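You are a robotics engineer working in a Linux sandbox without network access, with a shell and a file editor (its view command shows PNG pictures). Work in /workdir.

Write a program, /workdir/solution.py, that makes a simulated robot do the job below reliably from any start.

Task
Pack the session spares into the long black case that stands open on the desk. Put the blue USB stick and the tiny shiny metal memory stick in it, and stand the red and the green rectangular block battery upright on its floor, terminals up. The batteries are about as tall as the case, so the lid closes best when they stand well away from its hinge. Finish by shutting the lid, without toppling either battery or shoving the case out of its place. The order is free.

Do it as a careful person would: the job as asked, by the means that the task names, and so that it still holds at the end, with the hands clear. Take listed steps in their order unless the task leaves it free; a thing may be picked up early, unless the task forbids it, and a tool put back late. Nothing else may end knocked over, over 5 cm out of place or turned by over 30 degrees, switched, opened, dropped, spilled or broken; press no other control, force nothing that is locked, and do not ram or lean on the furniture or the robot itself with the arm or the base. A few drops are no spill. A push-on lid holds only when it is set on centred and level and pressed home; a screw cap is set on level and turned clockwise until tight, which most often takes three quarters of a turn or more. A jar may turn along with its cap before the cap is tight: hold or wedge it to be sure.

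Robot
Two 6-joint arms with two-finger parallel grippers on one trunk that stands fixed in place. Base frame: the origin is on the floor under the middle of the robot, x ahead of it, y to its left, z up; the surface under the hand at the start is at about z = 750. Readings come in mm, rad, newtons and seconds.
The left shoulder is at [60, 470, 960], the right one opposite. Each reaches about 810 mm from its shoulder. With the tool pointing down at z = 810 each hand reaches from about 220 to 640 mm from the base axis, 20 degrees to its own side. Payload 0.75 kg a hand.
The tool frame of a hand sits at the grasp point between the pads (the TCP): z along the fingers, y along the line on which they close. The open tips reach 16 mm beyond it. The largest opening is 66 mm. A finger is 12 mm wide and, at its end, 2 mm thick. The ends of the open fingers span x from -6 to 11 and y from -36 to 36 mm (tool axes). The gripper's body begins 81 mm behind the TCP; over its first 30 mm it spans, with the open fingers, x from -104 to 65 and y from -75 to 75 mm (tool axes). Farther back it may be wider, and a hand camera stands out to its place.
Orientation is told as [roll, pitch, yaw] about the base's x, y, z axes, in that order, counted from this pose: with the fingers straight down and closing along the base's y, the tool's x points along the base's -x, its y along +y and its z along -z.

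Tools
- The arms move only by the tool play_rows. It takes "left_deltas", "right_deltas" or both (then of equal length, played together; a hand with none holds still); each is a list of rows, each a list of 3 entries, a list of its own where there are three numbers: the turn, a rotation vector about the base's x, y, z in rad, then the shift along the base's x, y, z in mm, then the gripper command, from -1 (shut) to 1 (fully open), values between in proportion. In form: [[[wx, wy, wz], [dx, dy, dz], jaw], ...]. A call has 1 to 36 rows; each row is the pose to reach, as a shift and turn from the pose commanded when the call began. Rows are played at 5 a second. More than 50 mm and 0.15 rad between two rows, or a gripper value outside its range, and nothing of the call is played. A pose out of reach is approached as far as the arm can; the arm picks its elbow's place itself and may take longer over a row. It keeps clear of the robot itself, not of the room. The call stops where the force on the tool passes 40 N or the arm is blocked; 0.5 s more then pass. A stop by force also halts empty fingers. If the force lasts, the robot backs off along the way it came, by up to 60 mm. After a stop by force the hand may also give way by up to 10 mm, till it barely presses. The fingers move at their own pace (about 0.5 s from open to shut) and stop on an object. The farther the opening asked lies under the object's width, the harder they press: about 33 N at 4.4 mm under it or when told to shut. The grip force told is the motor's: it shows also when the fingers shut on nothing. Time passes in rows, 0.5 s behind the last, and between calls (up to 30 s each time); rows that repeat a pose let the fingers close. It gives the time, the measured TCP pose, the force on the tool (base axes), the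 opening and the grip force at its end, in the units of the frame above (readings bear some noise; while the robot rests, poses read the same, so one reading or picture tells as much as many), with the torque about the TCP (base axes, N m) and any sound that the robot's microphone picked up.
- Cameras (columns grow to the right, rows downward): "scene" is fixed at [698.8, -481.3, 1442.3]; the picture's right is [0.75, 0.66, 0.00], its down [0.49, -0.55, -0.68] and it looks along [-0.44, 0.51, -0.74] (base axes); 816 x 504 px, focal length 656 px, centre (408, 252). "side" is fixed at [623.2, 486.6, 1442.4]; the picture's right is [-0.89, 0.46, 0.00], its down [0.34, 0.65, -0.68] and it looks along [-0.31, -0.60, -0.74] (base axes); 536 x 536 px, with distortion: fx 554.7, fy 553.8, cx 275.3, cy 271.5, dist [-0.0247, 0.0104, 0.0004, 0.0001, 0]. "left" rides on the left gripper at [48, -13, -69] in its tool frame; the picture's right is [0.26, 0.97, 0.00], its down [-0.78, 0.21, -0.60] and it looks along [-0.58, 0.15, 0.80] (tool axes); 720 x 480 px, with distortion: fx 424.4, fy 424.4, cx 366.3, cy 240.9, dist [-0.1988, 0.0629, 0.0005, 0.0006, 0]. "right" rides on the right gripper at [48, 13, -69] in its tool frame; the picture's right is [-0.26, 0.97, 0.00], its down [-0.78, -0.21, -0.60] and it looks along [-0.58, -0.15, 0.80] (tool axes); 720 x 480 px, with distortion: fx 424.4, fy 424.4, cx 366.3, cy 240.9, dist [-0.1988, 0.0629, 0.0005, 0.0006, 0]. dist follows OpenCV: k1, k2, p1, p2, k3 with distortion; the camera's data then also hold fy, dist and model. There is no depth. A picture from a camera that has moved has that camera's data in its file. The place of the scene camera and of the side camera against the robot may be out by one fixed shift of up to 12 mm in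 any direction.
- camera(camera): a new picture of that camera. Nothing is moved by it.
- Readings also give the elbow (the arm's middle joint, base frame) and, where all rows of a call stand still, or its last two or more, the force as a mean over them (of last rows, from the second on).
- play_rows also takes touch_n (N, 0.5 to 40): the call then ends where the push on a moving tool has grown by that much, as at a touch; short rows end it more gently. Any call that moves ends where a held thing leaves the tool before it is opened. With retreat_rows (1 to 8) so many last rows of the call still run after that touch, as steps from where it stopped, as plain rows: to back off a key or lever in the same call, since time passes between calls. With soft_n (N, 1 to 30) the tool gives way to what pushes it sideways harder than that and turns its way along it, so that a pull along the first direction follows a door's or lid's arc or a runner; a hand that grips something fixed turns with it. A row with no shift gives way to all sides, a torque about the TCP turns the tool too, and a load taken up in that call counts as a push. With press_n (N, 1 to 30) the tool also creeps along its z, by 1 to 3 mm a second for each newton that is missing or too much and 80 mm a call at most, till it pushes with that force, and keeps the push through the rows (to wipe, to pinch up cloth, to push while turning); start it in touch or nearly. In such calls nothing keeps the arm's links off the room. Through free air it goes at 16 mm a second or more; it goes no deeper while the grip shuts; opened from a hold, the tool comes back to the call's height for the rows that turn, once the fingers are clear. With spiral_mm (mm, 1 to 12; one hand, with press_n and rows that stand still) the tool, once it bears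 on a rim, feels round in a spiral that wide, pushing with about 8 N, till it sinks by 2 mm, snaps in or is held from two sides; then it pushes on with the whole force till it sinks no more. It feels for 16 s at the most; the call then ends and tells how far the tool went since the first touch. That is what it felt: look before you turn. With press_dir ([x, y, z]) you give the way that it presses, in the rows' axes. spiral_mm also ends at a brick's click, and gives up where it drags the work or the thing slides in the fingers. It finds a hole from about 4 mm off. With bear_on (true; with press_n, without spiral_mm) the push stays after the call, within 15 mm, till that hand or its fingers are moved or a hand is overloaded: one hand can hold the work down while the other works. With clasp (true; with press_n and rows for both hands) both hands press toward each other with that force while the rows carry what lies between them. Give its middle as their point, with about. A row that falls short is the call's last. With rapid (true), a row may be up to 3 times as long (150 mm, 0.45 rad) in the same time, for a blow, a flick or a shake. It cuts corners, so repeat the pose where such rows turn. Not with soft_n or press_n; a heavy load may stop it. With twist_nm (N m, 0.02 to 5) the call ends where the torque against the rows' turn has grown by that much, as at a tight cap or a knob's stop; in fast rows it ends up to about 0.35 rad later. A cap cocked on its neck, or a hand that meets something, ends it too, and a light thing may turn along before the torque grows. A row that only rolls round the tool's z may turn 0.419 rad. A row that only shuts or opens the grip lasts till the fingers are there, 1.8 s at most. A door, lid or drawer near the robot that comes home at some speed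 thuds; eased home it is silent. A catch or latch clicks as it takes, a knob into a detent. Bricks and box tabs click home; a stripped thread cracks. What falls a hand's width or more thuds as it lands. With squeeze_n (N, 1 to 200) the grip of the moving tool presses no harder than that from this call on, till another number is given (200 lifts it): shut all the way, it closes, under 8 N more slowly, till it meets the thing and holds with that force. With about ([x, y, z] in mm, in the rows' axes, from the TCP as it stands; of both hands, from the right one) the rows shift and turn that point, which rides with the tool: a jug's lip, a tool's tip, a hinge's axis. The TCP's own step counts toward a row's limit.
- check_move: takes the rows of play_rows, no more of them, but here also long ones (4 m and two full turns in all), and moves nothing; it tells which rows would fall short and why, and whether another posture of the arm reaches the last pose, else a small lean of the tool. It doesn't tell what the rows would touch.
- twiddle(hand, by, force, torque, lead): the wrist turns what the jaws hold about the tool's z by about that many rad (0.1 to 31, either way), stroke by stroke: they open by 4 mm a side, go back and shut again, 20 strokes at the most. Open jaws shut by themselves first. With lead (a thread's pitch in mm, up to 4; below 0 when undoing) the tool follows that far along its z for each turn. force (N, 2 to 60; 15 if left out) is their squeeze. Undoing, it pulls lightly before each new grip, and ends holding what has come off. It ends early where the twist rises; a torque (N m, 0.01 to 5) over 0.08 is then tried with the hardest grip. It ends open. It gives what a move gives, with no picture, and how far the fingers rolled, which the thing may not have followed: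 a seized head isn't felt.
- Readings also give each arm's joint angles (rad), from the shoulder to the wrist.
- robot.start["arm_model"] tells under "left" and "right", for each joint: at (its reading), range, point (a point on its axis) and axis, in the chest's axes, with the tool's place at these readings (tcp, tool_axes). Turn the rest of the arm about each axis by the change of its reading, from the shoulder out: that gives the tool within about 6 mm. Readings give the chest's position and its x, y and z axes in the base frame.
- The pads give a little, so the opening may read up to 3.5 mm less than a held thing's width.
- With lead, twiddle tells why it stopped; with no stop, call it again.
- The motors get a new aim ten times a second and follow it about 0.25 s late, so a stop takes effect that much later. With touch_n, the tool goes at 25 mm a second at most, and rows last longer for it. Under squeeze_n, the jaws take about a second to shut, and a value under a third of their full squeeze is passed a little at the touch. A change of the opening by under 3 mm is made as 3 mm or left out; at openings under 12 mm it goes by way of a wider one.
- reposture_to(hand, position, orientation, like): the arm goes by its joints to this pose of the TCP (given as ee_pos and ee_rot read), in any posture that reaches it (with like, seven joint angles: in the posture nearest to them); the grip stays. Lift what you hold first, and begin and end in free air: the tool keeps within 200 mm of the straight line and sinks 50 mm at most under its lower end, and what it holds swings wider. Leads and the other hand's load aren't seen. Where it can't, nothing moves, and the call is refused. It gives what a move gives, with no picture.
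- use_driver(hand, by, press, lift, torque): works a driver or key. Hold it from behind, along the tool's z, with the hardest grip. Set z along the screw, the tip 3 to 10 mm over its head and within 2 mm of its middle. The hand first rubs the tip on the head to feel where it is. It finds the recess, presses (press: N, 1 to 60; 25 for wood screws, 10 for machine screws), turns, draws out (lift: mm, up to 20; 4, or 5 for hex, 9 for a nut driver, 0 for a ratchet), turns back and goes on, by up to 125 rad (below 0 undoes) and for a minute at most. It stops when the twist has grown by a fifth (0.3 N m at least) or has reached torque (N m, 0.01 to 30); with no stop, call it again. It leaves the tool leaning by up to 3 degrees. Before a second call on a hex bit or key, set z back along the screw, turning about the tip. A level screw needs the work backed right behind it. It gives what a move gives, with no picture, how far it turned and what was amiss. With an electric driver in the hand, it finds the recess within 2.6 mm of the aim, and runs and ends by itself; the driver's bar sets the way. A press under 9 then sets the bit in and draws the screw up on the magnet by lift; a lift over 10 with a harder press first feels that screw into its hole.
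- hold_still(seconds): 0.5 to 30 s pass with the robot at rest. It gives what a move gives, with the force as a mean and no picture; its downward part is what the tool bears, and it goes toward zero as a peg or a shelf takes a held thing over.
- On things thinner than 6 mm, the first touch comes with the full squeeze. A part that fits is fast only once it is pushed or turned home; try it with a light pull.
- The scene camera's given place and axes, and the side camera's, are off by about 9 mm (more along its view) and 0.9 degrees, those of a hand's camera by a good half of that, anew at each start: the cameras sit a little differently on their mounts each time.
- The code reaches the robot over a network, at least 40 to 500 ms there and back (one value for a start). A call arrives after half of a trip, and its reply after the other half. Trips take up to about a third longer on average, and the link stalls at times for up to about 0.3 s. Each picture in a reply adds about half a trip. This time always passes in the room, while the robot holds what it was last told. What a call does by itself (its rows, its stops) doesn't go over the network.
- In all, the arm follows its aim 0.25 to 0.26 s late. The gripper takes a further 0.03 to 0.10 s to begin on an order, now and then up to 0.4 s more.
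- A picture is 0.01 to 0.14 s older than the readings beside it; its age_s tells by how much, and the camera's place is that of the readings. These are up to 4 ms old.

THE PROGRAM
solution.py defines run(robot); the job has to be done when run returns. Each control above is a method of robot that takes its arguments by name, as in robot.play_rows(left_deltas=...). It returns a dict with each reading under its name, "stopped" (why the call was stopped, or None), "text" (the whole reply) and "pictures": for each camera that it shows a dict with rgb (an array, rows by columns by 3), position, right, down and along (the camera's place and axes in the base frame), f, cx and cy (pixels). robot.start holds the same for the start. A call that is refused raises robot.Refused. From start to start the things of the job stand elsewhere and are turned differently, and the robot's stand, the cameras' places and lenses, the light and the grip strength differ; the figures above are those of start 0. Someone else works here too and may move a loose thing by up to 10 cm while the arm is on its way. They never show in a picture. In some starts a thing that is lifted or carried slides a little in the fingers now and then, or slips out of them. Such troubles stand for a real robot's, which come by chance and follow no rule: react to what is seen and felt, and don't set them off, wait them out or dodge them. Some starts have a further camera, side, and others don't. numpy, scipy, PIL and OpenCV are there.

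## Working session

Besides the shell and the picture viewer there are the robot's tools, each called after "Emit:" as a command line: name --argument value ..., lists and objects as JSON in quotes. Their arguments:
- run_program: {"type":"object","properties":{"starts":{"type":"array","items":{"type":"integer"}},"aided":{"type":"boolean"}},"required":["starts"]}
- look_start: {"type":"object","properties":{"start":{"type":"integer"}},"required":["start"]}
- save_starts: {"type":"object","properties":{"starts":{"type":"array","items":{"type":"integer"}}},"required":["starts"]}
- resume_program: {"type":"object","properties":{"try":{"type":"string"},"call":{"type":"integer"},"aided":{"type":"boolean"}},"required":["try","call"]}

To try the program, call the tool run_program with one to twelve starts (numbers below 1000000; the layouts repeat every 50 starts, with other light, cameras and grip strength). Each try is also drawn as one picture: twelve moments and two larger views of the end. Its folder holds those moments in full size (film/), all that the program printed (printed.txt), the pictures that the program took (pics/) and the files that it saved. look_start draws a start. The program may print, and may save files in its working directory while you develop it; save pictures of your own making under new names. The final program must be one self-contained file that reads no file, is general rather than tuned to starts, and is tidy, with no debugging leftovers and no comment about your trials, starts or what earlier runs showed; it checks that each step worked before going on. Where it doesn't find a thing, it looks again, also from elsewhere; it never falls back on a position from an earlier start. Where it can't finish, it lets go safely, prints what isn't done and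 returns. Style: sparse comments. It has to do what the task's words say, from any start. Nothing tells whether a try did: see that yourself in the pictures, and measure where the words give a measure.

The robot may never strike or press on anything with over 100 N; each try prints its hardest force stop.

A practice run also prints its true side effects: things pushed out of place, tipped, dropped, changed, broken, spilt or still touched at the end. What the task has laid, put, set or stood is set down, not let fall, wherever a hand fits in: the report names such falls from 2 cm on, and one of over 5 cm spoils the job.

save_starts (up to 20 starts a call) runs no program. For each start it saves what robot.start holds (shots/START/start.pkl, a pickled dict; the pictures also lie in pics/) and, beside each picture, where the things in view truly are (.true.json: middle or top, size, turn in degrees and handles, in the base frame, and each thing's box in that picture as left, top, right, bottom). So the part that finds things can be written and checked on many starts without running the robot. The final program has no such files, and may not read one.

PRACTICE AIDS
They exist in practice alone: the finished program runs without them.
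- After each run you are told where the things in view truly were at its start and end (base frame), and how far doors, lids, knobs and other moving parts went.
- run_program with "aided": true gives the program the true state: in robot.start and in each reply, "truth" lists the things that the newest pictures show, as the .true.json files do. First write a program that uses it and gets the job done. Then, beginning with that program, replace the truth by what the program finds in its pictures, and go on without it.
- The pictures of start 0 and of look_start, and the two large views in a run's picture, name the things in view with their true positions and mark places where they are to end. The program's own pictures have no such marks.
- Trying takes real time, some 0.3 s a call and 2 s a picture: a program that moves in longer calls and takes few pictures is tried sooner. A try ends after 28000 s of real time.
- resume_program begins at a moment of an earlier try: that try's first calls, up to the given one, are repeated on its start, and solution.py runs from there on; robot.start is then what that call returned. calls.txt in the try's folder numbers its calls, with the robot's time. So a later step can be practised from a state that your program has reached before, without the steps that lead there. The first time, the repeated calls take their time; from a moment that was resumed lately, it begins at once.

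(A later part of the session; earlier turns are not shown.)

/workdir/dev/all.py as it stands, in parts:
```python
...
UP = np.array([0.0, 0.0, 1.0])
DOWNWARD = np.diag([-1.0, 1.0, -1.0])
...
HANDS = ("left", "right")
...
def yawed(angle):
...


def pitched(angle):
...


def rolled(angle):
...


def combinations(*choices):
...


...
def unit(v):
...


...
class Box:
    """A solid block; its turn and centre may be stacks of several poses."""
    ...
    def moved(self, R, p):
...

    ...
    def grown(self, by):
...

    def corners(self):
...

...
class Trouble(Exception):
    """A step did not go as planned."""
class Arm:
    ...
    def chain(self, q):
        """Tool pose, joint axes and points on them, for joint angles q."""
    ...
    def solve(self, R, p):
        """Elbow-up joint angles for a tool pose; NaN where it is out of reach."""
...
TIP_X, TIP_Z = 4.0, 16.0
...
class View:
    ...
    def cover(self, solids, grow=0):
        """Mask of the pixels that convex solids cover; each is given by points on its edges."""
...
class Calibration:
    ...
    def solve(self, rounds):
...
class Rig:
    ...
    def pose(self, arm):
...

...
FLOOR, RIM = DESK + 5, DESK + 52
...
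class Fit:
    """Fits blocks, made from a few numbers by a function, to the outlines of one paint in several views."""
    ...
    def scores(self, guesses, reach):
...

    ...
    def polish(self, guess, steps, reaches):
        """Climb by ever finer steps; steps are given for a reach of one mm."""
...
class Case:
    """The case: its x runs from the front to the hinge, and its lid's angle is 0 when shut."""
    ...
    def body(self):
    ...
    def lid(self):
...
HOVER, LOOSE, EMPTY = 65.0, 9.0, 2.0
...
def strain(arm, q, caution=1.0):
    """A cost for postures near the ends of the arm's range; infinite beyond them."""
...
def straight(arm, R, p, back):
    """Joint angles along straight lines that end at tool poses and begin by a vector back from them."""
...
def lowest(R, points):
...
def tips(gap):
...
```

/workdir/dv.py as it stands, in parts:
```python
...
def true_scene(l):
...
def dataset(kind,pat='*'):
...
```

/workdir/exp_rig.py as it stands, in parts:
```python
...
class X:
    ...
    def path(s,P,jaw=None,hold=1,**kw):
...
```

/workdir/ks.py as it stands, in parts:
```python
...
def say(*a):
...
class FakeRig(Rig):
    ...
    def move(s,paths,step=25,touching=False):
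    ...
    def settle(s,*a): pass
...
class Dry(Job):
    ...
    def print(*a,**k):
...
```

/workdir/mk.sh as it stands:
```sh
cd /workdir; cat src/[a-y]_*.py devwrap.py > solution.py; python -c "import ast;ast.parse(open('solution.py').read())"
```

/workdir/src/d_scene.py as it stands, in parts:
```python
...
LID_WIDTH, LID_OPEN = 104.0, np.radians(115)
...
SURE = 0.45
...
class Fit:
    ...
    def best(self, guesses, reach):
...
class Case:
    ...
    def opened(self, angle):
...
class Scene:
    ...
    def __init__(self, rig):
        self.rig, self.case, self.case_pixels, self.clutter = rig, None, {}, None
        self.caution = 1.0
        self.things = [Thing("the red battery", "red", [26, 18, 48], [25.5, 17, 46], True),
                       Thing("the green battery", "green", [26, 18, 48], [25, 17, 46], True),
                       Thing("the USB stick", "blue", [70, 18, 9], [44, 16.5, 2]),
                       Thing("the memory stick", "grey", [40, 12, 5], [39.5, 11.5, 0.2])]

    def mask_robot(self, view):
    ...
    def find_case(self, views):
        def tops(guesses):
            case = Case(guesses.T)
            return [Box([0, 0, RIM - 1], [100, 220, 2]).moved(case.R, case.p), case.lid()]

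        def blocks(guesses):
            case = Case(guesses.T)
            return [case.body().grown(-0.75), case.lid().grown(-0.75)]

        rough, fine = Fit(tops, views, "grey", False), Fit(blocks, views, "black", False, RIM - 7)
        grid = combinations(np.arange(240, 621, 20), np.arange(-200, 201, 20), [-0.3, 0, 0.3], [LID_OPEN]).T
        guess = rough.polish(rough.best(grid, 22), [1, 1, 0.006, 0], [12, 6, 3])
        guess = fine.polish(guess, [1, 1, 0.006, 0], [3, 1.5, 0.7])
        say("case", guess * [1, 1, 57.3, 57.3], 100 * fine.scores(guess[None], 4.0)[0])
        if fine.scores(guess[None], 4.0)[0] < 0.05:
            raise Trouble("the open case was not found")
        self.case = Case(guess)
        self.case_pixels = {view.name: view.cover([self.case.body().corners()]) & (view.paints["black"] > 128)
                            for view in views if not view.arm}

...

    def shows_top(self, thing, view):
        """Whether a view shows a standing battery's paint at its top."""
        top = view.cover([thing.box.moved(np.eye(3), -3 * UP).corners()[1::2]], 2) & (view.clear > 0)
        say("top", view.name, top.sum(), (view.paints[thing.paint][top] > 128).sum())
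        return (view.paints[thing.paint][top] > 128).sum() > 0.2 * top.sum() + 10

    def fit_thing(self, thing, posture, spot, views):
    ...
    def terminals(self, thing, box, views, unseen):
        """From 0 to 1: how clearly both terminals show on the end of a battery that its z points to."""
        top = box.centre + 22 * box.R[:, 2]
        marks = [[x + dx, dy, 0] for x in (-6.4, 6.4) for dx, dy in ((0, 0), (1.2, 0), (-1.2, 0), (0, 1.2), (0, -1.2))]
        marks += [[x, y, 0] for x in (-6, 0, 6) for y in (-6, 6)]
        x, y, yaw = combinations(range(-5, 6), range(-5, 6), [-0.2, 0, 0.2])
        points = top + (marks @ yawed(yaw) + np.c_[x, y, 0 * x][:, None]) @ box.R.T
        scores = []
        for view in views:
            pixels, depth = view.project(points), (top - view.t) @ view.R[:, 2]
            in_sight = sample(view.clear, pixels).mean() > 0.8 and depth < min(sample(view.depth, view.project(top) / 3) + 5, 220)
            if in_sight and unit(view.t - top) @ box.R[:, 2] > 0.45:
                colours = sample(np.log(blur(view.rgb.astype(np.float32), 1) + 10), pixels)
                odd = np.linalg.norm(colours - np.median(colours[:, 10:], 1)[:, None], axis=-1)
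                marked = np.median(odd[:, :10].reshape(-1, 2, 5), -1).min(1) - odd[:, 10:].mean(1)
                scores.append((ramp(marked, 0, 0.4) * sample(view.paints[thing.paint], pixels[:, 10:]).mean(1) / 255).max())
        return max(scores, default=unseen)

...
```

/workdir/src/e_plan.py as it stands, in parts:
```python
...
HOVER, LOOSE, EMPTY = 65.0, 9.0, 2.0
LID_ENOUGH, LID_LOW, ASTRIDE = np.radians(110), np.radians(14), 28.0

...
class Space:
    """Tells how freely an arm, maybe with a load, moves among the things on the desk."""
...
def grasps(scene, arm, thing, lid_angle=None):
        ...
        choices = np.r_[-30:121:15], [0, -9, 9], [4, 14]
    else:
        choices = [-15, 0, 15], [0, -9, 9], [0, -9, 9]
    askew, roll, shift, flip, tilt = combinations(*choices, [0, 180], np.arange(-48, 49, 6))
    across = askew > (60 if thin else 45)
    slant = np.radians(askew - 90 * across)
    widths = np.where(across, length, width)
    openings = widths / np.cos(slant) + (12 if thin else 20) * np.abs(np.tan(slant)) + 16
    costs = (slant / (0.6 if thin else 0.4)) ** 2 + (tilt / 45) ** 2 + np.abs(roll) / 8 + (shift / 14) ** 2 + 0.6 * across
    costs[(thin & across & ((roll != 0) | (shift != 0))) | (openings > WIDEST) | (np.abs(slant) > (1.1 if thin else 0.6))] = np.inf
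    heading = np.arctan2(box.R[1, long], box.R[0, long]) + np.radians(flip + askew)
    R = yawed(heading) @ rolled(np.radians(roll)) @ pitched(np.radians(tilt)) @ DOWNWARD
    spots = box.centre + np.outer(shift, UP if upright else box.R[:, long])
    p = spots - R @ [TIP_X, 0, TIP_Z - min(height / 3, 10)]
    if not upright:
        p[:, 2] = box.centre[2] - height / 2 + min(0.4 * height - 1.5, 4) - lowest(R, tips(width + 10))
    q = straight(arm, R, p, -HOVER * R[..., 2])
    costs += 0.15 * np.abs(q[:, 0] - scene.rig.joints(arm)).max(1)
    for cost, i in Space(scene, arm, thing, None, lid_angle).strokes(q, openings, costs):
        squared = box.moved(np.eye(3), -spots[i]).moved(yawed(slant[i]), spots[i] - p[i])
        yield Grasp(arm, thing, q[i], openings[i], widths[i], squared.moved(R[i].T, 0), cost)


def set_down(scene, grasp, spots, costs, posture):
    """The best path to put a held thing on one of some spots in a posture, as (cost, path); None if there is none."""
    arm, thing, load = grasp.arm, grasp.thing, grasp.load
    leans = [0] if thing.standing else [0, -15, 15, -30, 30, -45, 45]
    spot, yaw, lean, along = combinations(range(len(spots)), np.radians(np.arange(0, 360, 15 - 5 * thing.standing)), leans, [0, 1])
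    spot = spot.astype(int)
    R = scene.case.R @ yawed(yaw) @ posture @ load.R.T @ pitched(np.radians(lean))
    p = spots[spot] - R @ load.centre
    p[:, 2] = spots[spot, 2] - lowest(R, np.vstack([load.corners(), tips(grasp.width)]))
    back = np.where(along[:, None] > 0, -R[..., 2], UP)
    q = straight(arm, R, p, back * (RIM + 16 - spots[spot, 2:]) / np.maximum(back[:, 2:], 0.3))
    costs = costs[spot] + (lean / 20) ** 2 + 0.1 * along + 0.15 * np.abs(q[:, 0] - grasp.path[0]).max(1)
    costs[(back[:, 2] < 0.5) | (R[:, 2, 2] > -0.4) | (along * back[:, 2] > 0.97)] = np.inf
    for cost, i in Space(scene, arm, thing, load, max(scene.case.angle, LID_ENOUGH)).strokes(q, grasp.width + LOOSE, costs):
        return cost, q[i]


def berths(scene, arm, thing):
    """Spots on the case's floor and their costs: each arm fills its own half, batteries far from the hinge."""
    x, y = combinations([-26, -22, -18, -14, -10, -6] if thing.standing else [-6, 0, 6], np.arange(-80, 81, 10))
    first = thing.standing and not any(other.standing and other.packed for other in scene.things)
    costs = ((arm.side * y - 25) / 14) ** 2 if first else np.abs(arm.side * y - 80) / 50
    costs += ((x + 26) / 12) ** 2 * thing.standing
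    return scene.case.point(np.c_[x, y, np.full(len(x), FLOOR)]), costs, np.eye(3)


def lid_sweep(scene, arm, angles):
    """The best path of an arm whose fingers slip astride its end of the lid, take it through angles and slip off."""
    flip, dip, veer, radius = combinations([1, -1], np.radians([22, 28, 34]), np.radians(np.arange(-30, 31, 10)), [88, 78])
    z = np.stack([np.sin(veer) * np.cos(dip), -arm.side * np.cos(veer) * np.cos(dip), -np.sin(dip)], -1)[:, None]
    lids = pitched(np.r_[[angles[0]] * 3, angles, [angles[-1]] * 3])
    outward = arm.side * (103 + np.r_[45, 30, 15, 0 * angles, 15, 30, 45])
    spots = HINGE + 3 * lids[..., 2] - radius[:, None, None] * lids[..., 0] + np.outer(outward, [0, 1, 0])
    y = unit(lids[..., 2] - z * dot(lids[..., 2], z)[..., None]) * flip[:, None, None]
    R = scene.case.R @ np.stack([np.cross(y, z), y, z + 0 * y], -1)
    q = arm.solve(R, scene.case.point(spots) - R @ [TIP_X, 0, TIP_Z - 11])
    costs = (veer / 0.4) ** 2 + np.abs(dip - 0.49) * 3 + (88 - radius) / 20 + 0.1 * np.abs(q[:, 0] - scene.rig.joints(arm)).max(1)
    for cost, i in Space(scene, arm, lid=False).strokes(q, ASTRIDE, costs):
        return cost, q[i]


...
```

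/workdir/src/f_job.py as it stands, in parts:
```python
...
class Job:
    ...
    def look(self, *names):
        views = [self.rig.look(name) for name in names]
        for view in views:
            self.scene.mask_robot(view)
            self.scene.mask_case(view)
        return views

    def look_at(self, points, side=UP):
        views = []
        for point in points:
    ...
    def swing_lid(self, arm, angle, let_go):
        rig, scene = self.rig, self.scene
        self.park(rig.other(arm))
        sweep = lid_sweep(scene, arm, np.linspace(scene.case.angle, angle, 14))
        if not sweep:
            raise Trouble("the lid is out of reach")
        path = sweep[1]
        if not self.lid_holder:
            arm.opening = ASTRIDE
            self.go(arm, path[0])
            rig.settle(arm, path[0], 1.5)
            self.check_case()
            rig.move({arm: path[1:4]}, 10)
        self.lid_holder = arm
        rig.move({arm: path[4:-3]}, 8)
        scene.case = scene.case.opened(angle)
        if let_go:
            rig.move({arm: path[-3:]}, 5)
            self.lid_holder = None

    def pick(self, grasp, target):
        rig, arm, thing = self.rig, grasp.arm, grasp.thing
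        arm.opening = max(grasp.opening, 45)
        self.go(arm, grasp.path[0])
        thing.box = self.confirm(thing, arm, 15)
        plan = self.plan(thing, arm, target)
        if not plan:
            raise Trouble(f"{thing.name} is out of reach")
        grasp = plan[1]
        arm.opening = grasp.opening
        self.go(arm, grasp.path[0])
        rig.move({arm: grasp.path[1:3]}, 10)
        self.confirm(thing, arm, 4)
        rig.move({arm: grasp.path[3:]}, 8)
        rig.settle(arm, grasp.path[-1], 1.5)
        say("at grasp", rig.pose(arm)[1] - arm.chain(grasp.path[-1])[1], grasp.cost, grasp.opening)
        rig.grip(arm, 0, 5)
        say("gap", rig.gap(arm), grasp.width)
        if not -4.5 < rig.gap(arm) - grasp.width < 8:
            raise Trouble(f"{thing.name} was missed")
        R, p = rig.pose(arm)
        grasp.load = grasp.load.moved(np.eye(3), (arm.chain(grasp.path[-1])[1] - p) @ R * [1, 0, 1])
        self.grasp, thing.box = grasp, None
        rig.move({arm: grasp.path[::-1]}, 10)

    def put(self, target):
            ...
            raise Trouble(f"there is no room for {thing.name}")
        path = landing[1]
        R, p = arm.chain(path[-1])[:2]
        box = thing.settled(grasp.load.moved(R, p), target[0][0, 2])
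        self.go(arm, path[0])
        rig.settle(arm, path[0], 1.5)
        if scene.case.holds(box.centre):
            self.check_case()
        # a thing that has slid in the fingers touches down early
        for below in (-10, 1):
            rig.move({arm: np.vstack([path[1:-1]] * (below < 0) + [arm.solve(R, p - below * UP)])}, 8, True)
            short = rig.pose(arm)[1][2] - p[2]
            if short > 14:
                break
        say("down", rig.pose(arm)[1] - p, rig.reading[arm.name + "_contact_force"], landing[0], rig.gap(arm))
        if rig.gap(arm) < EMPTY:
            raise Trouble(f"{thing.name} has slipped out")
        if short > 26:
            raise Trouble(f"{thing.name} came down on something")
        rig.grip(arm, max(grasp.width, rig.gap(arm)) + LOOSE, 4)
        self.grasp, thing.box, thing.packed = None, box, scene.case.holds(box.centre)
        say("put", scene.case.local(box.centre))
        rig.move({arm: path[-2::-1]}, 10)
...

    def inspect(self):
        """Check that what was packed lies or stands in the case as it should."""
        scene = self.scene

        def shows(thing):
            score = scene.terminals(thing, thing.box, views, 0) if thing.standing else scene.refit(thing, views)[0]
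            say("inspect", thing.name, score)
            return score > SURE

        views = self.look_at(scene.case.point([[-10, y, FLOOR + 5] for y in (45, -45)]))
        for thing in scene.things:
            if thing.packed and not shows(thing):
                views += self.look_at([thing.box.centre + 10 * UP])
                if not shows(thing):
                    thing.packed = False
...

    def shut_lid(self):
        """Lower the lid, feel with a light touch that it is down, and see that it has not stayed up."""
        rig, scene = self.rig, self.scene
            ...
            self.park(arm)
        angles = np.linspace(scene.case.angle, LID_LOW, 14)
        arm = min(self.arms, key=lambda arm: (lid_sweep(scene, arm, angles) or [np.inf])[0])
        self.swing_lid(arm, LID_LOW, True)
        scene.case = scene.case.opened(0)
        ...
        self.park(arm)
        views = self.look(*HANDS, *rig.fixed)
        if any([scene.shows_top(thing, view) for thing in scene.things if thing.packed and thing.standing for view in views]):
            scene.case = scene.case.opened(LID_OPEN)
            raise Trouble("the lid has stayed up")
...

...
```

```bash
cd /workdir && cat > t16.py <<'E'
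exec(open('dv.py').read())
np.set_printoptions(precision=1,suppress=True,linewidth=200,sign=' ')
def blocks(guesses):
    case = Case(guesses.T)
    return [case.body().grown(-0.75), case.lid().grown(-0.75)]
E=[]
for run,d in dataset('held'):
    c=[t for t in d['truth'] if t['name']=='microphone case']
    V=d['views']; o=f"{run} {c and c[0]['centre'][:2]} {c and c[0]['yaw']} {[v.name[0] for v in V]}"; e=[]
    for views in (V,V[:1]):
        fit=Fit(blocks,views,'black',False,RIM-7)
        g=fit.polish(d['case'].numbers+[2,1,0,0],[1,1,.006,.012],[3,1.5,.7]); e.append((g-d['case'].numbers)*[1,1,57.3,57.3])
        o+=f'| {e[-1]} {100*fit.scores(g[None],4.)[0]:.1f} '
    E.append(e)
    if len(E)%3==0: print(o)
print(np.median(np.abs(E),0),np.percentile(np.abs(E),90,0))
E
python t16.py
```

```text
14s3 [430.0, 0.0] -90.0 ['l', 's']| [ 3.5  1.   0.  -1. ] 20.0 | [ 5.  1.  0.  0.] 38.0 
14s7 [380.0, 0.0] -90.0 ['r', 's']| [ 1.2  1.   0.2 -0.5] 21.8 | [-1.  1. -1.  1.] 16.8 
15s10 [480.0, -50.0] -90.0 ['r', 's', 's']| [ 1.2 -1.2  0.8 -0.5] 24.4 | [17.  -2.  -2.3  0. ] 56.6 
15s10 [481.0, -48.0] -90.0 ['l', 's', 's']| [ 0.5  2.5  0.5  0. ] 17.2 | [ 0.5  3.2  0.3 -0.5] 11.0 
15s11 [430.0, 0.0] -90.0 ['l', 's', 's']| [ 3.5 -0.5  0.  -1. ] 20.3 | [ 1.2 -0.5 -1.  -7.8] 21.2 
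15s13 [432.0, -3.0] -91.0 ['r', 's', 's']| [ 1.2 -2.7 -0.3  0. ] 18.2 | [ 1.2 -2.7 -0.3 -8.7] 38.7 
15s14 [380.0, 0.0] -90.0 ['r', 's', 's']| [ 3.5  1.7  0.  -0.6] 11.8 | [ 3.5  1.7 -0.2 -4.5] 23.3 
15s14 [380.0, 1.0] -90.0 ['l', 's', 's']| [ 2.8  1.   0.  -1.6] 16.3 | [ 2.8  1.   0.   6.2] 32.2 
15s15 [380.0, 1.0] -90.0 ['l', 's', 's']| [ 2.8 -1.2  1.1 -2.6] 13.7 | [ 0.6 -1.2  2.9  0. ] 42.4 
15s16 [380.0, 0.0] -90.0 ['r', 's', 's']| [ 1.3  1.  -0.2 -1.6] 17.3 | [ 1.3  1.  -0.2  2.6] 22.4 
15s5 [380.0, 0.0] -90.0 ['r', 's', 's']| [-1.   0.3  0.2  1. ] 19.9 | [-1.   0.3 -0.   2.5] 29.9 
15s5 [381.0, 0.0] -90.0 ['l', 's', 's']| [ 2.   2.5  0.   0. ] 23.2 | [-5.5  2.5 -0.   2.1] 41.3 
15s6 [380.0, 0.0] -90.0 ['l', 's', 's']| [-2.5  1.   0.5  2.5] 12.9 | [-1.8  1.   1.   4.6] 14.5 
15s8 [380.0, 0.0] -90.0 ['r', 's', 's']| [ 5.   2.5  1.3 -3.6] 17.4 | [ 5.   2.5  1.5  5.6] 27.2 
15s9 [380.0, 0.0] -90.0 ['r', 's', 's']| [-0.3 -0.5  1.   0.6] 17.4 | [-2.5 -0.5  0.8  1. ] 18.0 
15s9 [380.0, 1.0] -90.0 ['l', 's', 's']| [-0.3 -1.2 -0.2  1.5] 22.2 | [ 3.5 -0.5  1.5  3.6] 27.0 
[[ 2.6  1.   0.4  1.3]
 [ 3.5  1.3  1.   3.6]] [[  5.9   2.5   1.1   3.6]
 [  7.    3.2   2.3  11. ]]
```

```bash
cd /workdir && grep -h -A3 "at grasp" runs/01[0-6]_*/out.txt | grep -E "at grasp|gap" | paste - - | awk '$NF=="12.00"' | cut -c1-140 | sort -k1 | awk '{print}' | head -50; python - <<'E'
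s=open('/workdir/src/f_job.py').read()
print(s.count('LID_LOW'))
E
```

```text
 36  94s at grasp [0.9 0.  0.4] (10.10 4.30 11.50) 0.00 28.00	 38  97s gap 10.70 12.00
 52 110s at grasp [1.5 0.1 2.4] 6.52 39.55	 53 112s gap 0.00 12.00
 83 190s at grasp [ 2.5 -0.2  1.9] 1.31 28.00	 84 192s gap 10.90 12.00
106 261s at grasp [0.1 0.2 0.7] 3.69 39.55	107 263s gap 0.00 12.00
144 359s at grasp [ 0.1 -0.5  1.4] 6.15 34.48	145 362s gap 0.00 12.00
179 454s at grasp [-0.3  0.8  1.1] 5.93 34.48	180 456s gap 0.00 12.00
4
```

```bash
cd /workdir && for f in runs/01[2-6]_*/out.txt; do awk -v f=$f '/at grasp/{a=$0} / gap /{ if ($NF=="12.00") print substr(f,6,12), a, "|", $4}' $f; done | sed 's/ *[0-9]* *[0-9]*s at grasp//' | cut -c1-110
```

```text
012_start1/o [ 1.1  0.3 -0.6] (-17.80 -7.80 7.40) 0.84 30.82 | 10.90
012_start12/ [ 0.9 -0.1  0.2] (14.90 3.30 6.10) 2.54 39.55 | 10.90
012_start2/o [ 1.6 -1.3  1.4] (-14.30 -12.20 11.70) 4.28 39.55 | 10.80
012_start3/o [-0.7  0.   1.1] (5.50 2.30 4.80) 0.07 28.00 | 10.70
012_start4/o [-0.3 -0.2  1.1] (-10.80 -6.70 7.30) 0.11 28.00 | 10.90
012_start7/o [-0.3 -0.3  0.2] (5.70 4.10 9.20) 0.20 30.82 | 10.90
014_start2/o [ 1.9 -0.9  1.1] (15.30 3.00 6.80) 4.61 39.55 | 10.80
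014_start3/o [-0.2 -0.1  0.3] (16.10 7.40 -5.40) 0.07 28.00 | 10.70
014_start7/o [ 0.2 -1.   0. ] (0.30 1.20 8.20) 0.19 30.82 | 10.90
015_start10/ [ 1.2 -0.2  0.3] (15.50 8.00 -3.30) 0.09 28.00 | 11.10
015_start13/ [ 0.2 -1.  -0.1] (-15.90 -11.90 5.20) 2.60 30.82 | 11.00
015_start14/ [-0.8 -0.8 -0.6] (-19.20 -7.20 5.30) 0.38 30.82 | 10.80
015_start15/ [-0.5  0.   0.3] (-11.10 -4.50 6.70) 0.15 28.00 | 11.00
015_start16/ [ 0.8 -0.4  1. ] (-16.90 -9.90 7.10) 0.59 30.82 | 10.90
015_start5/o [-0.1  2.1  1. ] (0.90 5.10 6.10) 0.07 28.00 | 10.90
015_start6/o [-0.3 -0.2  0.4] (1.10 1.60 9.20) 0.07 28.00 | 11.10
015_start8/o [-0.9 -0.1  0.3] (-5.00 -2.40 9.10) 0.07 28.00 | 10.80
015_start9/o [-0.6  0.9  0.6] (2.20 2.70 5.40) 0.19 30.82 | 11.00
016_start14/ [ 0.9 -0.4 -1.1] 0.83 30.82 | 10.80
016_start14/ [0.5 0.7 1.8] 4.04 34.48 | 11.00
016_start14/ [0.5 0.2 0.7] 3.17 28.00 | 10.80
016_start17/ [ 0.7  0.1 -0.5] 0.73 30.82 | 11.20
016_start18/ [0.5 1.6 1.2] 0.50 28.00 | 10.80
016_start2/o [1.6 0.5 2.1] 4.81 47.26 | 0.00
016_start2/o [0.1 0.2 0.7] 3.69 39.55 | 0.00
016_start2/o [ 0.1 -0.5  1.4] 6.15 34.48 | 0.00
016_start2/o [-0.3  0.8  1.1] 5.93 34.48 | 0.00
016_start23/ [1.5 0.1 2.4] 6.52 39.55 | 0.00
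016_start23/ [ 2.5 -0.2  1.9] 1.31 28.00 | 10.90
```

```bash
cd /workdir && python - <<'E'
s=open('src/e_plan.py').read()
s=s.replace("LID_ENOUGH, LID_LOW, ASTRIDE = np.radians(110), np.radians(14), 28.0","ASTRIDE = 28.0\nLID_LOW, LID_PLAY = np.radians(9), np.radians(5)")
s=s.replace("+ np.abs(roll) / 8 +","+ (roll / (7 if thin else 9)) ** 2 +")
s=s.replace("min(0.4 * height - 1.5, 4)","np.clip(0.5 * height - 3, 0, 4)")
s=s.replace("Space(scene, arm, thing, load, max(scene.case.angle, LID_ENOUGH))","Space(scene, arm, thing, load, LID_OPEN - LID_PLAY if scene.case.angle < 1 else None)")
s=s.replace("[-26, -22, -18, -14, -10, -6]","[-22, -18, -14, -10, -6]").replace("((x + 26) / 12) ** 2","((x + 24) / 11) ** 2")
open('src/e_plan.py','w').write(s)

s=open('src/d_scene.py').read()
s=s.replace("""        guess = rough.polish(rough.best(grid, 22), [1, 1, 0.006, 0], [12, 6, 3])
        guess = fine.polish(guess, [1, 1, 0.006, 0], [3, 1.5, 0.7])
""","""        steps = [1, 1, 0.006, 0.012 * self.lid_handled]
        guess = fine.polish(rough.polish(rough.best(grid, 22), steps, [12, 6, 3]), steps, [3, 1.5, 0.7])
""")
s=s.replace("self.caution = 1.0","self.caution, self.lid_handled = 1.0, False")
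s=s.replace('''    def shows_top(self, thing, view):
        """Whether a view shows a standing battery's paint at its top."""
        top = view.cover([thing.box.moved(np.eye(3), -3 * UP).corners()[1::2]], 2) & (view.clear > 0)
        say("top", view.name, top.sum(), (view.paints[thing.paint][top] > 128).sum())
        return (view.paints[thing.paint][top] > 128).sum() > 0.2 * top.sum() + 10
''','''    def lid_down(self, views):
        """Whether the catch has clicked, or the lid hides the batteries that stand in the case."""
        shows = []
        for view, thing in product(views, [thing for thing in self.things if thing.packed and thing.standing]):
            top = view.cover([thing.box.corners()[1::2] - 3 * UP], 2) & (view.clear > 0)
            shows.append((view.paints[thing.paint][top] > 128).sum() > 0.2 * top.sum() + 10)
        say("shows", np.int32(shows))
        return self.rig.clicked or (shows and not any(shows))
''')
open('src/d_scene.py','w').write(s)

s=open('src/f_job.py').read()
s=s.replace("""            scene.mask_robot(view)
        scene.find_case(views)
""","""            scene.mask_robot(view)
        if scene.lid_handled and scene.lid_down(views):
            scene.case = scene.case.opened(0)
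            raise Trouble("the lid has fallen shut")
        scene.find_case(views)
""")
s=s.replace("""        sweep = lid_sweep(scene, arm, np.linspace(scene.case.angle, angle, 14))
""","""        sweep = lid_sweep(scene, arm, scene.case.angle + LID_PLAY * bool(self.lid_holder), angle + LID_PLAY)
""")
s=s.replace("""            rig.move({arm: path[1:4]}, 10)
        self.lid_holder = arm
""","""            rig.move({arm: path[1:4]}, 10)
        self.lid_holder, scene.lid_handled = arm, True
""")
s=s.replace("""        rig.move({arm: grasp.path[3:]}, 8)
        rig.settle(arm, grasp.path[-1], 1.5)
""","""        R, p = arm.chain(grasp.path[-1])[:2]
        above = arm.solve(R, p + (0 if thing.standing else 6) * UP)
        rig.move({arm: np.vstack([grasp.path[3:-1], above])}, 8)
        rig.settle(arm, above, 1.5)
        if not thing.standing:
            rig.move({arm: arm.solve(R, p - 3 * UP)}, 5, True)
""")
s=s.replace("""        R, p = rig.pose(arm)
        grasp.load = grasp.load.moved(np.eye(3), (arm.chain(grasp.path[-1])[1] - p) @ R * [1, 0, 1])
""","""        grasp.load = grasp.load.moved(np.eye(3), (p - rig.pose(arm)[1]) @ R * [1, 0, 1])
""")
s=s.replace("""        # a thing that has slid in the fingers touches down early
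        for below in (-10, 1):
            rig.move({arm: np.vstack([path[1:-1]] * (below < 0) + [arm.solve(R, p - below * UP)])}, 8, True)
            short = rig.pose(arm)[1][2] - p[2]
            if short > 14:
                break
""","""        rig.move({arm: np.vstack([path[1:-1], arm.solve(R, p - UP)])}, 8, True)
        # the joints may stick short of the floor, and a thing that has slid in the fingers touches down early
        if 2.5 < rig.pose(arm)[1][2] - p[2] < 10:
            rig.move({arm: arm.solve(R, p - 6 * UP)}, 8, True)
        short = rig.pose(arm)[1][2] - p[2]
""")
a=s.index("    def inspect(self):"); b=s.index("    def shut_lid(self):")
s=s[:a]+'''    def inspect(self):
        """Check that the batteries stand in the case with their terminals up."""
        for thing in self.scene.things:
            if thing.packed and thing.standing:
                sides = (self.look_at([thing.box.centre + 10 * UP], unit(UP + [-0.2, lean, 0])) for lean in (0, 0.7, -0.7))
                thing.packed = any(self.scene.terminals(thing, thing.box, views, 0) > SURE for views in sides)
                if not thing.packed:
                    raise Trouble(f"{thing.name} does not stand where it was put")

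'''+s[b:]
s=s.replace("""        angles = np.linspace(scene.case.angle, LID_LOW, 14)
        arm = min(self.arms, key=lambda arm: (lid_sweep(scene, arm, angles) or [np.inf])[0])
""","""        arm = min(self.arms, key=lambda arm: (lid_sweep(scene, arm, scene.case.angle, LID_LOW + LID_PLAY) or [np.inf])[0])
""")
s=s.replace("""        views = self.look(*HANDS, *rig.fixed)
        if any([scene.shows_top(thing, view) for thing in scene.things if thing.packed and thing.standing for view in views]):
""","""        if not scene.lid_down(self.look(*HANDS, *rig.fixed)):
""")
open('src/f_job.py','w').write(s)
s=open('src/e_plan.py').read()
s=s.replace('''def lid_sweep(scene, arm, angles):
    """The best path of an arm whose fingers slip astride its end of the lid, take it through angles and slip off."""
''','''def lid_sweep(scene, arm, start, end):
    """The best path of an arm whose fingers slip astride its end of the lid, swing it and slip off."""
    angles = np.linspace(start, end, 14)
''').replace("np.r_[[angles[0]] * 3, angles, [angles[-1]] * 3]","np.r_[[start] * 3, angles, [end] * 3]")
open('src/e_plan.py','w').write(s)
s=open('src/d_scene.py').read()
s=s.replace("        return max(scores, default=unseen)","        say('terminals', scores)\n        return max(scores, default=unseen)")
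open('src/d_scene.py','w').write(s)
E
grep -h "top \|ajar" runs/016_*/out.txt | cut -c1-80 | head -40
sed -i 's/def inspect(s): .*/def inspect(s):\n        for t in s.scene.things:\n            if t.packed and t.standing: s.look_at([t.box.centre+10*UP],unit(UP+[-.2,0,0]))\n        s.rig.clicked=True/' ks.py
export OMP_NUM_THREADS=1; (python ks.py moved 0:20 > dev/a.txt 2>&1 & python ks.py moved 20:40 > dev/b.txt 2>&1; wait); cat dev/a.txt dev/b.txt
```

```text
351 872s ajar 2.51 (-6.80 7.70 10.90)
357 877s top left 0 0
357 877s top right 0 0
357 877s top scene 246 0
357 877s top side 273 0
357 877s top left 0 0
357 877s top right 0 0
357 877s top scene 265 0
357 877s top side 275 0
115 292s ajar 2.38 (-11.10 7.70 9.50)
121 297s top left 0 0
121 297s top right 0 0
121 297s top scene 259 0
121 297s top side 313 0
121 297s top left 0 0
121 297s top right 0 0
121 297s top scene 253 0
121 297s top side 328 0
137 376s ajar 3.93 (-14.50 7.20 10.00)
143 382s top left 0 0
143 382s top right 0 0
143 382s top scene 299 0
143 382s top side 421 0
143 382s top left 0 0
143 382s top right 0 0
143 382s top scene 290 0
143 382s top side 441 0
153 346s ajar 2.53 (-14.10 -5.50 10.70)
159 352s top left 0 0
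159 352s top right 0 0
159 352s top scene 291 0
159 352s top side 299 0
159 352s top left 0 0
159 352s top right 0 0
159 352s top scene 279 0
159 352s top side 324 0
 0 58,155 141,152 14,-217 -5,-309 |mr  0.1 t12 h 1   6,-50|Ur  0.0 t 0 h 1  -0,-20|rl  2.5 t24 h29 -18, 30|gl  2.3 t24 h29 -14, 70 143s 24s
 1 -6,324 108,222 -4,-262 73,-264 |Ur  0.0 t 0 h 1  -0,-50|mr  0.7 t 6 h-0   0,-20|rl  0.2 t12 h18 -18, 30|gl  1.2 t18 h28 -22, 70 138s 24s
 2 28,230 90,88 -12,-283 82,18 |Ur  0.0 t 6 h 2  -0,-50 <the memory stick is out of reach> <the memory stick is out of reach>|rl  0.3 t18 h19 -14, 30|glL 5.4 t15 h28 -18, 70 <Not done: the memory stick is not packed.> 151s 7s
 3 -10,257 161,113 101,-131 -19,-306 |mr  0.1 t12 h 1   6,-50|Ur  1.1 t36 h 4   6,-20|rl  0.1 t 0 h18 -18, 30|glL 2.3 t30 h29 -18, 70 177s 19s
 4 47,161 109,88 90,-165 52,-317 |mr  0.0 t 6 h 0  -0,-50|Ur  1.4 t19 h 4  -6,-70|rl  1.9 t12 h18 -22, 30|glL 2.0 t18 h29 -18, 70 180s 22s
 5 25,185 150,180 -2,-378 28,-245 |Ur  0.0 t 6 h 2  -0,-50|mr  0.0 t 6 h 0  -0,-10|rl  0.5 t 0 h18 -18, 30|gl  2.0 t 9 h28 -22, 70 150s 15s
 6 -8,193 143,33 53,-248 124,-299 |Ur  0.0 t 6 h 2  -0,-50|mr  0.1 t12 h 1   6,-10|rl  0.1 t 0 h18 -18, 30|glL 2.7 t24 h29 -22, 70 178s 18s
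 7 30,145 124,150 -58,-202 141,-214 |Ur  0.0 t 6 h 1  -0,-50|mr  0.0 t 6 h-0  -0,-10|rl  0.7 t 6 h18 -22, 30|gl  2.4 t20 h29 -18, 80 148s 20s
 8 4,285 109,175 28,-183 -42,-218 |mr  0.0 t 6 h-0  -0,-50|Ur  0.4 t 6 h 1  -0,-10|rl  0.1 t 0 h18 -18, 30|gl  1.1 t 6 h28 -18, 70 143s 14s
 9 25,176 91,124 133,-237 92,-239 |mr  0.1 t12 h 1  -6,-60|Ur  0.0 t 6 h 2  -0,-30|rl  0.5 t 0 h18 -18, 30|glL 1.3 t18 h28 -22, 70 175s 17s
10 27,162 140,191 42,-155 39,-284 |mr  0.0 t 6 h-0  -0,-50|Ur  2.1 t19 h 4   0,-60|rl  1.2 t20 h19 -14, 30|gl  2.7 t30 h29  -6, 70 142s 19s
11 83,199 127,78 93,-172 -52,-186 |mr  0.0 t 6 h-0  -0,-60|Ur  0.7 t24 h 3  -0,-30|rl  1.1 t11 h18 -18, 30|glL 2.5 t24 h29 -22, 70 177s 16s
12 -18,327 61,243 22,-343 162,-117 |Ur  0.0 t 6 h 1  -0,-50|mr  4.5 t42 h 4  -0,-30|rl  0.7 t18 h18 -10, 40|gl  1.2 t18 h28 -10, 80 143s 21s
13 53,150 102,186 41,-198 79,-80 |Ur  0.1 t 6 h 1  -0,-50|mrL 9.8 t22 h 4   6,-10|rl  2.1 t12 h28 -22, 30|gl  1.1 t12 h28 -14, 80 170s 10s
14 -54,240 148,134 28,-205 145,-357 |Ur  0.0 t 6 h 2  -0,-50|mr  0.1 t12 h 0   6,-10|rl  0.1 t 0 h18 -18, 30|glL 1.7 t18 h28 -22, 70 175s 17s
15 -46,142 56,240 -24,-178 71,-334 |mr  0.0 t 6 h 0  -0,-50|Ur  0.0 t 6 h 2  -0,-10|rl  1.1 t 0 h18 -18, 30|gl  0.1 t 0 h18 -10, 80 145s 15s
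16 -29,147 141,156 81,-194 140,-54 |Ur  0.2 t12 h 2  -0,-60|mrL 2.1 t30 h 2   6,-20|rl  0.1 t 0 h18 -18, 30|glL 1.1 t12 h28 -22, 70 207s 18s
17 -29,235 23,170 16,-223 125,-87 |Ur  0.0 t 6 h 2  -0,-50|mrL 1.4 t31 h 3   6,-10|rl  0.1 t 0 h18 -18, 30|gl  1.3 t18 h28 -22, 70 179s 20s
18 11,210 17,263 143,-102 76,-270 |mr  0.0 t 6 h 0  -0,-60|UrL 3.1 t36 h 6   6,-40|gl  0.2 t12 h18 -18, 30|rl  0.1 t 6 h18 -10, 80 171s 24s
19 -28,245 95,244 -37,-295 127,-190 |Ur  0.1 t 6 h 1  -0,-50|mr  1.4 t 8 h 1  -0,-10|rl  0.2 t12 h18 -14, 30|gl  1.0 t 0 h28 -22, 70 144s 19s
20 -8,228 120,282 -65,-134 81,-380 |Ur  1.5 t24 h 3  -0,-60|mr  0.0 t 0 h-1   6,-20|rl  0.2 t12 h18 -18, 30|gl  1.3 t18 h29 -22, 70 142s 26s
21 4,178 79,102 -53,-263 147,-188 |Ur  0.0 t 6 h 2  -0,-50|mr  0.1 t12 h 1   6,-10|rl  0.2 t12 h18 -14, 30|glL 4.7 t18 h28  -6, 80 185s 19s
22 16,177 75,172 51,-188 95,-136 |Ur  0.2 t 6 h 1  -0,-50|mr  1.0 t30 h 2   6, -0|rl  1.2 t15 h18 -18, 30|gl  1.2 t18 h28 -18, 70 147s 11s
23 -25,145 58,212 -64,-382 109,-7 |Ur  0.0 t 6 h 2  -0,-50 <the memory stick is out of reach> <the memory stick is out of reach>|rl  1.8 t20 h19 -14, 30|gl  1.4 t12 h18 -10, 80 <Not done: the memory stick is not packed.> 118s 10s
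24 -21,182 96,70 98,-266 -20,-239 |mr  0.1 t12 h 1   6,-50|Ur  0.0 t 0 h 1  -0,-20|rl  0.1 t 0 h18 -18, 30|glL 4.3 t12 h28 -22, 70 174s 13s
25 -2,219 101,184 42,-318 -32,-224 |mr  0.0 t 6 h-0  -0,-60|Ur  0.0 t 0 h 1  -0,-30|rl  0.2 t12 h18 -14, 30|gl  1.2 t 0 h18 -10, 80 141s 17s
26 -31,162 5,211 32,-157 112,-258 |Ur  1.0 t 9 h 3  -0,-60|mr  0.3 t 6 h 0  -0,-20|gl  0.2 t18 h19 -14, 30|rl  1.1 t 6 h28 -22, 70 144s 19s
27 -44,163 106,240 53,-228 146,-175 |Ur  0.0 t 6 h 2  -0,-50|mr  1.3 t12 h 1   6,-10|rl  0.2 t18 h19 -14, 30|gl  1.2 t18 h29 -22, 70 151s 19s
28 -41,208 96,195 137,-273 -57,-289 |mr  0.0 t 6 h 0  -0,-50|Ur  0.0 t 6 h 1  -0,-10|rl  0.1 t 0 h18 -18, 30|gl  1.0 t 0 h28 -14, 80 142s 15s
29 98,200 79,124 158,-108 -32,-250 |mr  0.1 t12 h 1   6,-50|Ur  2.6 t37 h 6   6,-70|rl  1.2 t18 h29 -18, 30|glL 2.5 t12 h28 -10, 80 179s 23s
30 -53,228 101,179 10,-334 140,-173 |Ur  0.0 t 6 h 1  -0,-50|mr  1.3 t30 h 2   6, -0|rl  0.2 t18 h18 -10, 40|gl  1.9 t24 h29 -10, 80 149s 15s
31 47,170 86,115 86,-184 15,-249 |mr  0.1 t12 h 1  -6,-60|Ur  0.3 t18 h 3  -0,-30|rl  1.3 t12 h18 -22, 20|glL 0.5 t 0 h18 -22, 70 174s 17s
32 -19,218 25,284 9,-361 112,-102 |Ur  0.0 t 0 h 1  -0,-50|mrL 2.0 t48 h 3   0,-70|rl  0.2 t12 h18 -18, 30|gl  0.1 t 0 h18 -10, 80 172s 26s
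33 51,151 108,103 115,-331 86,-288 |mr  0.1 t 6 h 0  -0,-60|Ur  0.7 t12 h 2   0,-40|rl  1.6 t24 h29 -18, 30|glL 4.2 t24 h29 -22, 70 169s 24s
34 35,264 53,199 72,-320 -42,-243 |mr  0.1 t12 h 1   6,-50|Ur  0.0 t 0 h 1  -0,-20|rl  0.1 t 0 h18 -18, 30|gl  1.1 t12 h28 -22, 70 139s 18s
35 -22,221 112,167 36,-244 104,-334 |Ur  0.0 t 0 h 1  -0,-50|mr  0.8 t 6 h 0   0,-20|rl  0.2 t12 h18 -18, 30|gl  2.0 t24 h29 -14, 80 139s 24s
36 69,218 92,31 33,-193 97,-210 |Ur  0.0 t 6 h 1  -0,-50|mr  0.0 t 6 h-0  -0,-10|rl  0.1 t 0 h18 -18, 30|glL 3.6 t12 h28 -22, 70 175s 17s
37 31,248 73,286 46,-237 142,-324 |Ur  0.0 t 6 h 2  -0,-50|mr  0.1 t 0 h-1   6,-10|rl  0.2 t12 h18 -14, 30|gl  0.1 t 0 h18 -10, 80 143s 17s
38 -30,243 105,125 46,-285 149,-92 |Ur  0.0 t 0 h 1  -0,-50|mr  4.2 t48 h 3   0,-70|rl  0.2 t12 h18 -18, 30|glL 2.4 t24 h29 -22, 70 171s 22s
39 -40,159 98,263 -9,-360 104,-186 |Ur  0.0 t 6 h 2  -0,-50|mr  1.8 t19 h 2   6,-10|rl  0.1 t 0 h18 -18, 30|gl  1.0 t 6 h28 -22, 70 141s 18s
```

```bash
cd /workdir && cat > t14.py <<'E'
exec(open('dv.py').read())
for l,k,c,yaw in ((18,2,[572,-52,754.5],166),(23,3,[589,-57,752.5],-138),(2,3,[512,-32,752.5],-121)):
  sc=true_scene(l); th=sc.things[k]; th.box=box=Box(c,th.size,yawed(np.radians(yaw))); sc.caution=.4; W=th.size[1]
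  for arm in sc.rig.arms.values():
    askew,roll,shift,flip,tilt=combinations(np.r_[-60:61:12,78,90,102],[0,-6,6,-12,12,-18,18],[0,-9,9,-17,17],[0,180],np.arange(-66,67,6))
    across=askew>60; slant=np.radians(askew-90*across); widths=np.where(across,th.size[0],W)
    openings=widths/np.cos(slant)+12*np.abs(np.tan(slant))+16
    heading=np.arctan2(box.R[1,0],box.R[0,0])+np.radians(flip+askew)
    R=yawed(heading)@rolled(np.radians(roll))@pitched(np.radians(tilt))@DOWNWARD
    spots=box.centre+np.outer(shift,box.R[:,0]); p=spots-R@[TIP_X,0,TIP_Z-5/3]; p[:,2]=750.5-lowest(R,tips(W+10))
    for LONGEST_SPAN in (588,600):
        q=straight(arm,R,p,-HOVER*R[...,2]); st=strain(arm,q).max(1); ok=np.where(np.isfinite(st)&(openings<=66))[0]
        if not len(ok): continue
        room=Space(sc,arm,th,None,LID_LOW).room(q[ok,-1],openings[ok],True)
        for k in np.argsort(-room)[:3]:
            i=ok[k]; print(l,arm.name,LONGEST_SPAN,'room %.1f'%room[k],askew[i],roll[i],shift[i],flip[i],tilt[i],'open %.0f strain %.1f'%(openings[i],st[i]))
print(arm.range, arm.zero, arm.signs)
E
python t14.py
```

```text
18 left 588 room -4.8 -36.0 -12.0 17.0 180.0 -48.0 open 47 strain 2.6
18 left 588 room -5.0 -24.0 6.0 17.0 180.0 -48.0 open 41 strain 2.6
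18 left 588 room -5.0 -24.0 -12.0 17.0 180.0 -42.0 open 41 strain 2.8
18 left 600 room -4.8 -36.0 -12.0 17.0 180.0 -48.0 open 47 strain 2.3
18 left 600 room -5.0 -24.0 6.0 17.0 180.0 -48.0 open 41 strain 2.3
18 left 600 room -5.0 -24.0 -12.0 17.0 180.0 -42.0 open 41 strain 2.4
18 right 588 room -2.6 24.0 18.0 -17.0 180.0 -18.0 open 41 strain 2.9
18 right 588 room -2.9 36.0 -18.0 17.0 0.0 12.0 open 47 strain 2.8
18 right 588 room -3.0 48.0 18.0 17.0 180.0 -18.0 open 56 strain 2.7
18 right 600 room -1.3 24.0 -18.0 0.0 0.0 12.0 open 41 strain 2.4
18 right 600 room -2.6 24.0 18.0 -17.0 180.0 -18.0 open 41 strain 2.4
18 right 600 room -2.9 36.0 -18.0 17.0 0.0 12.0 open 47 strain 2.3
23 right 588 room -2.1 -36.0 18.0 17.0 180.0 -12.0 open 40 strain 2.8
23 right 588 room -3.2 12.0 -12.0 17.0 0.0 24.0 open 31 strain 2.5
23 right 588 room -3.5 12.0 -18.0 9.0 0.0 36.0 open 31 strain 1.2
23 right 600 room -2.1 -36.0 18.0 17.0 180.0 -12.0 open 40 strain 2.3
23 right 600 room -3.2 12.0 -12.0 17.0 0.0 24.0 open 31 strain 2.0
23 right 600 room -3.5 24.0 -18.0 17.0 0.0 36.0 open 34 strain 1.9
2 left 588 room -3.5 90.0 -6.0 -17.0 0.0 -24.0 open 56 strain 2.8
2 left 588 room -3.5 12.0 18.0 -17.0 0.0 -42.0 open 31 strain 2.1
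2 left 588 room -3.6 12.0 -18.0 -17.0 180.0 24.0 open 31 strain 2.2
2 left 600 room -3.5 90.0 -6.0 -17.0 0.0 -24.0 open 56 strain 2.3
2 left 600 room -3.5 12.0 18.0 -17.0 0.0 -42.0 open 31 strain 1.8
2 left 600 room -3.6 12.0 -18.0 -17.0 180.0 24.0 open 31 strain 1.8
2 right 588 room 0.7 -48.0 -18.0 -9.0 0.0 6.0 open 47 strain 2.3
2 right 588 room -0.1 -36.0 18.0 -17.0 180.0 -12.0 open 40 strain 2.8
2 right 588 room -0.5 -48.0 18.0 0.0 180.0 -6.0 open 47 strain 2.2
2 right 600 room 3.7 -48.0 18.0 -9.0 180.0 -6.0 open 47 strain 2.4
2 right 600 room 0.7 -48.0 -18.0 -9.0 0.0 6.0 open 47 strain 1.9
2 right 600 room -0.1 -36.0 18.0 -17.0 180.0 -12.0 open 40 strain 2.2
[[-3.05  3.05]
 [-1.82  1.22]
 [ 0.03  3.11]
 [-3.05  3.05]
 [-1.83  2.2 ]
 [-3.05  3.05]] [-0.  -0.2  0.2  0.   0.  -0. ] [1. 1. 1. 1. 1. 1.]
```

```bash
cd /workdir && sh mk.sh
```

```text
(no output)
```

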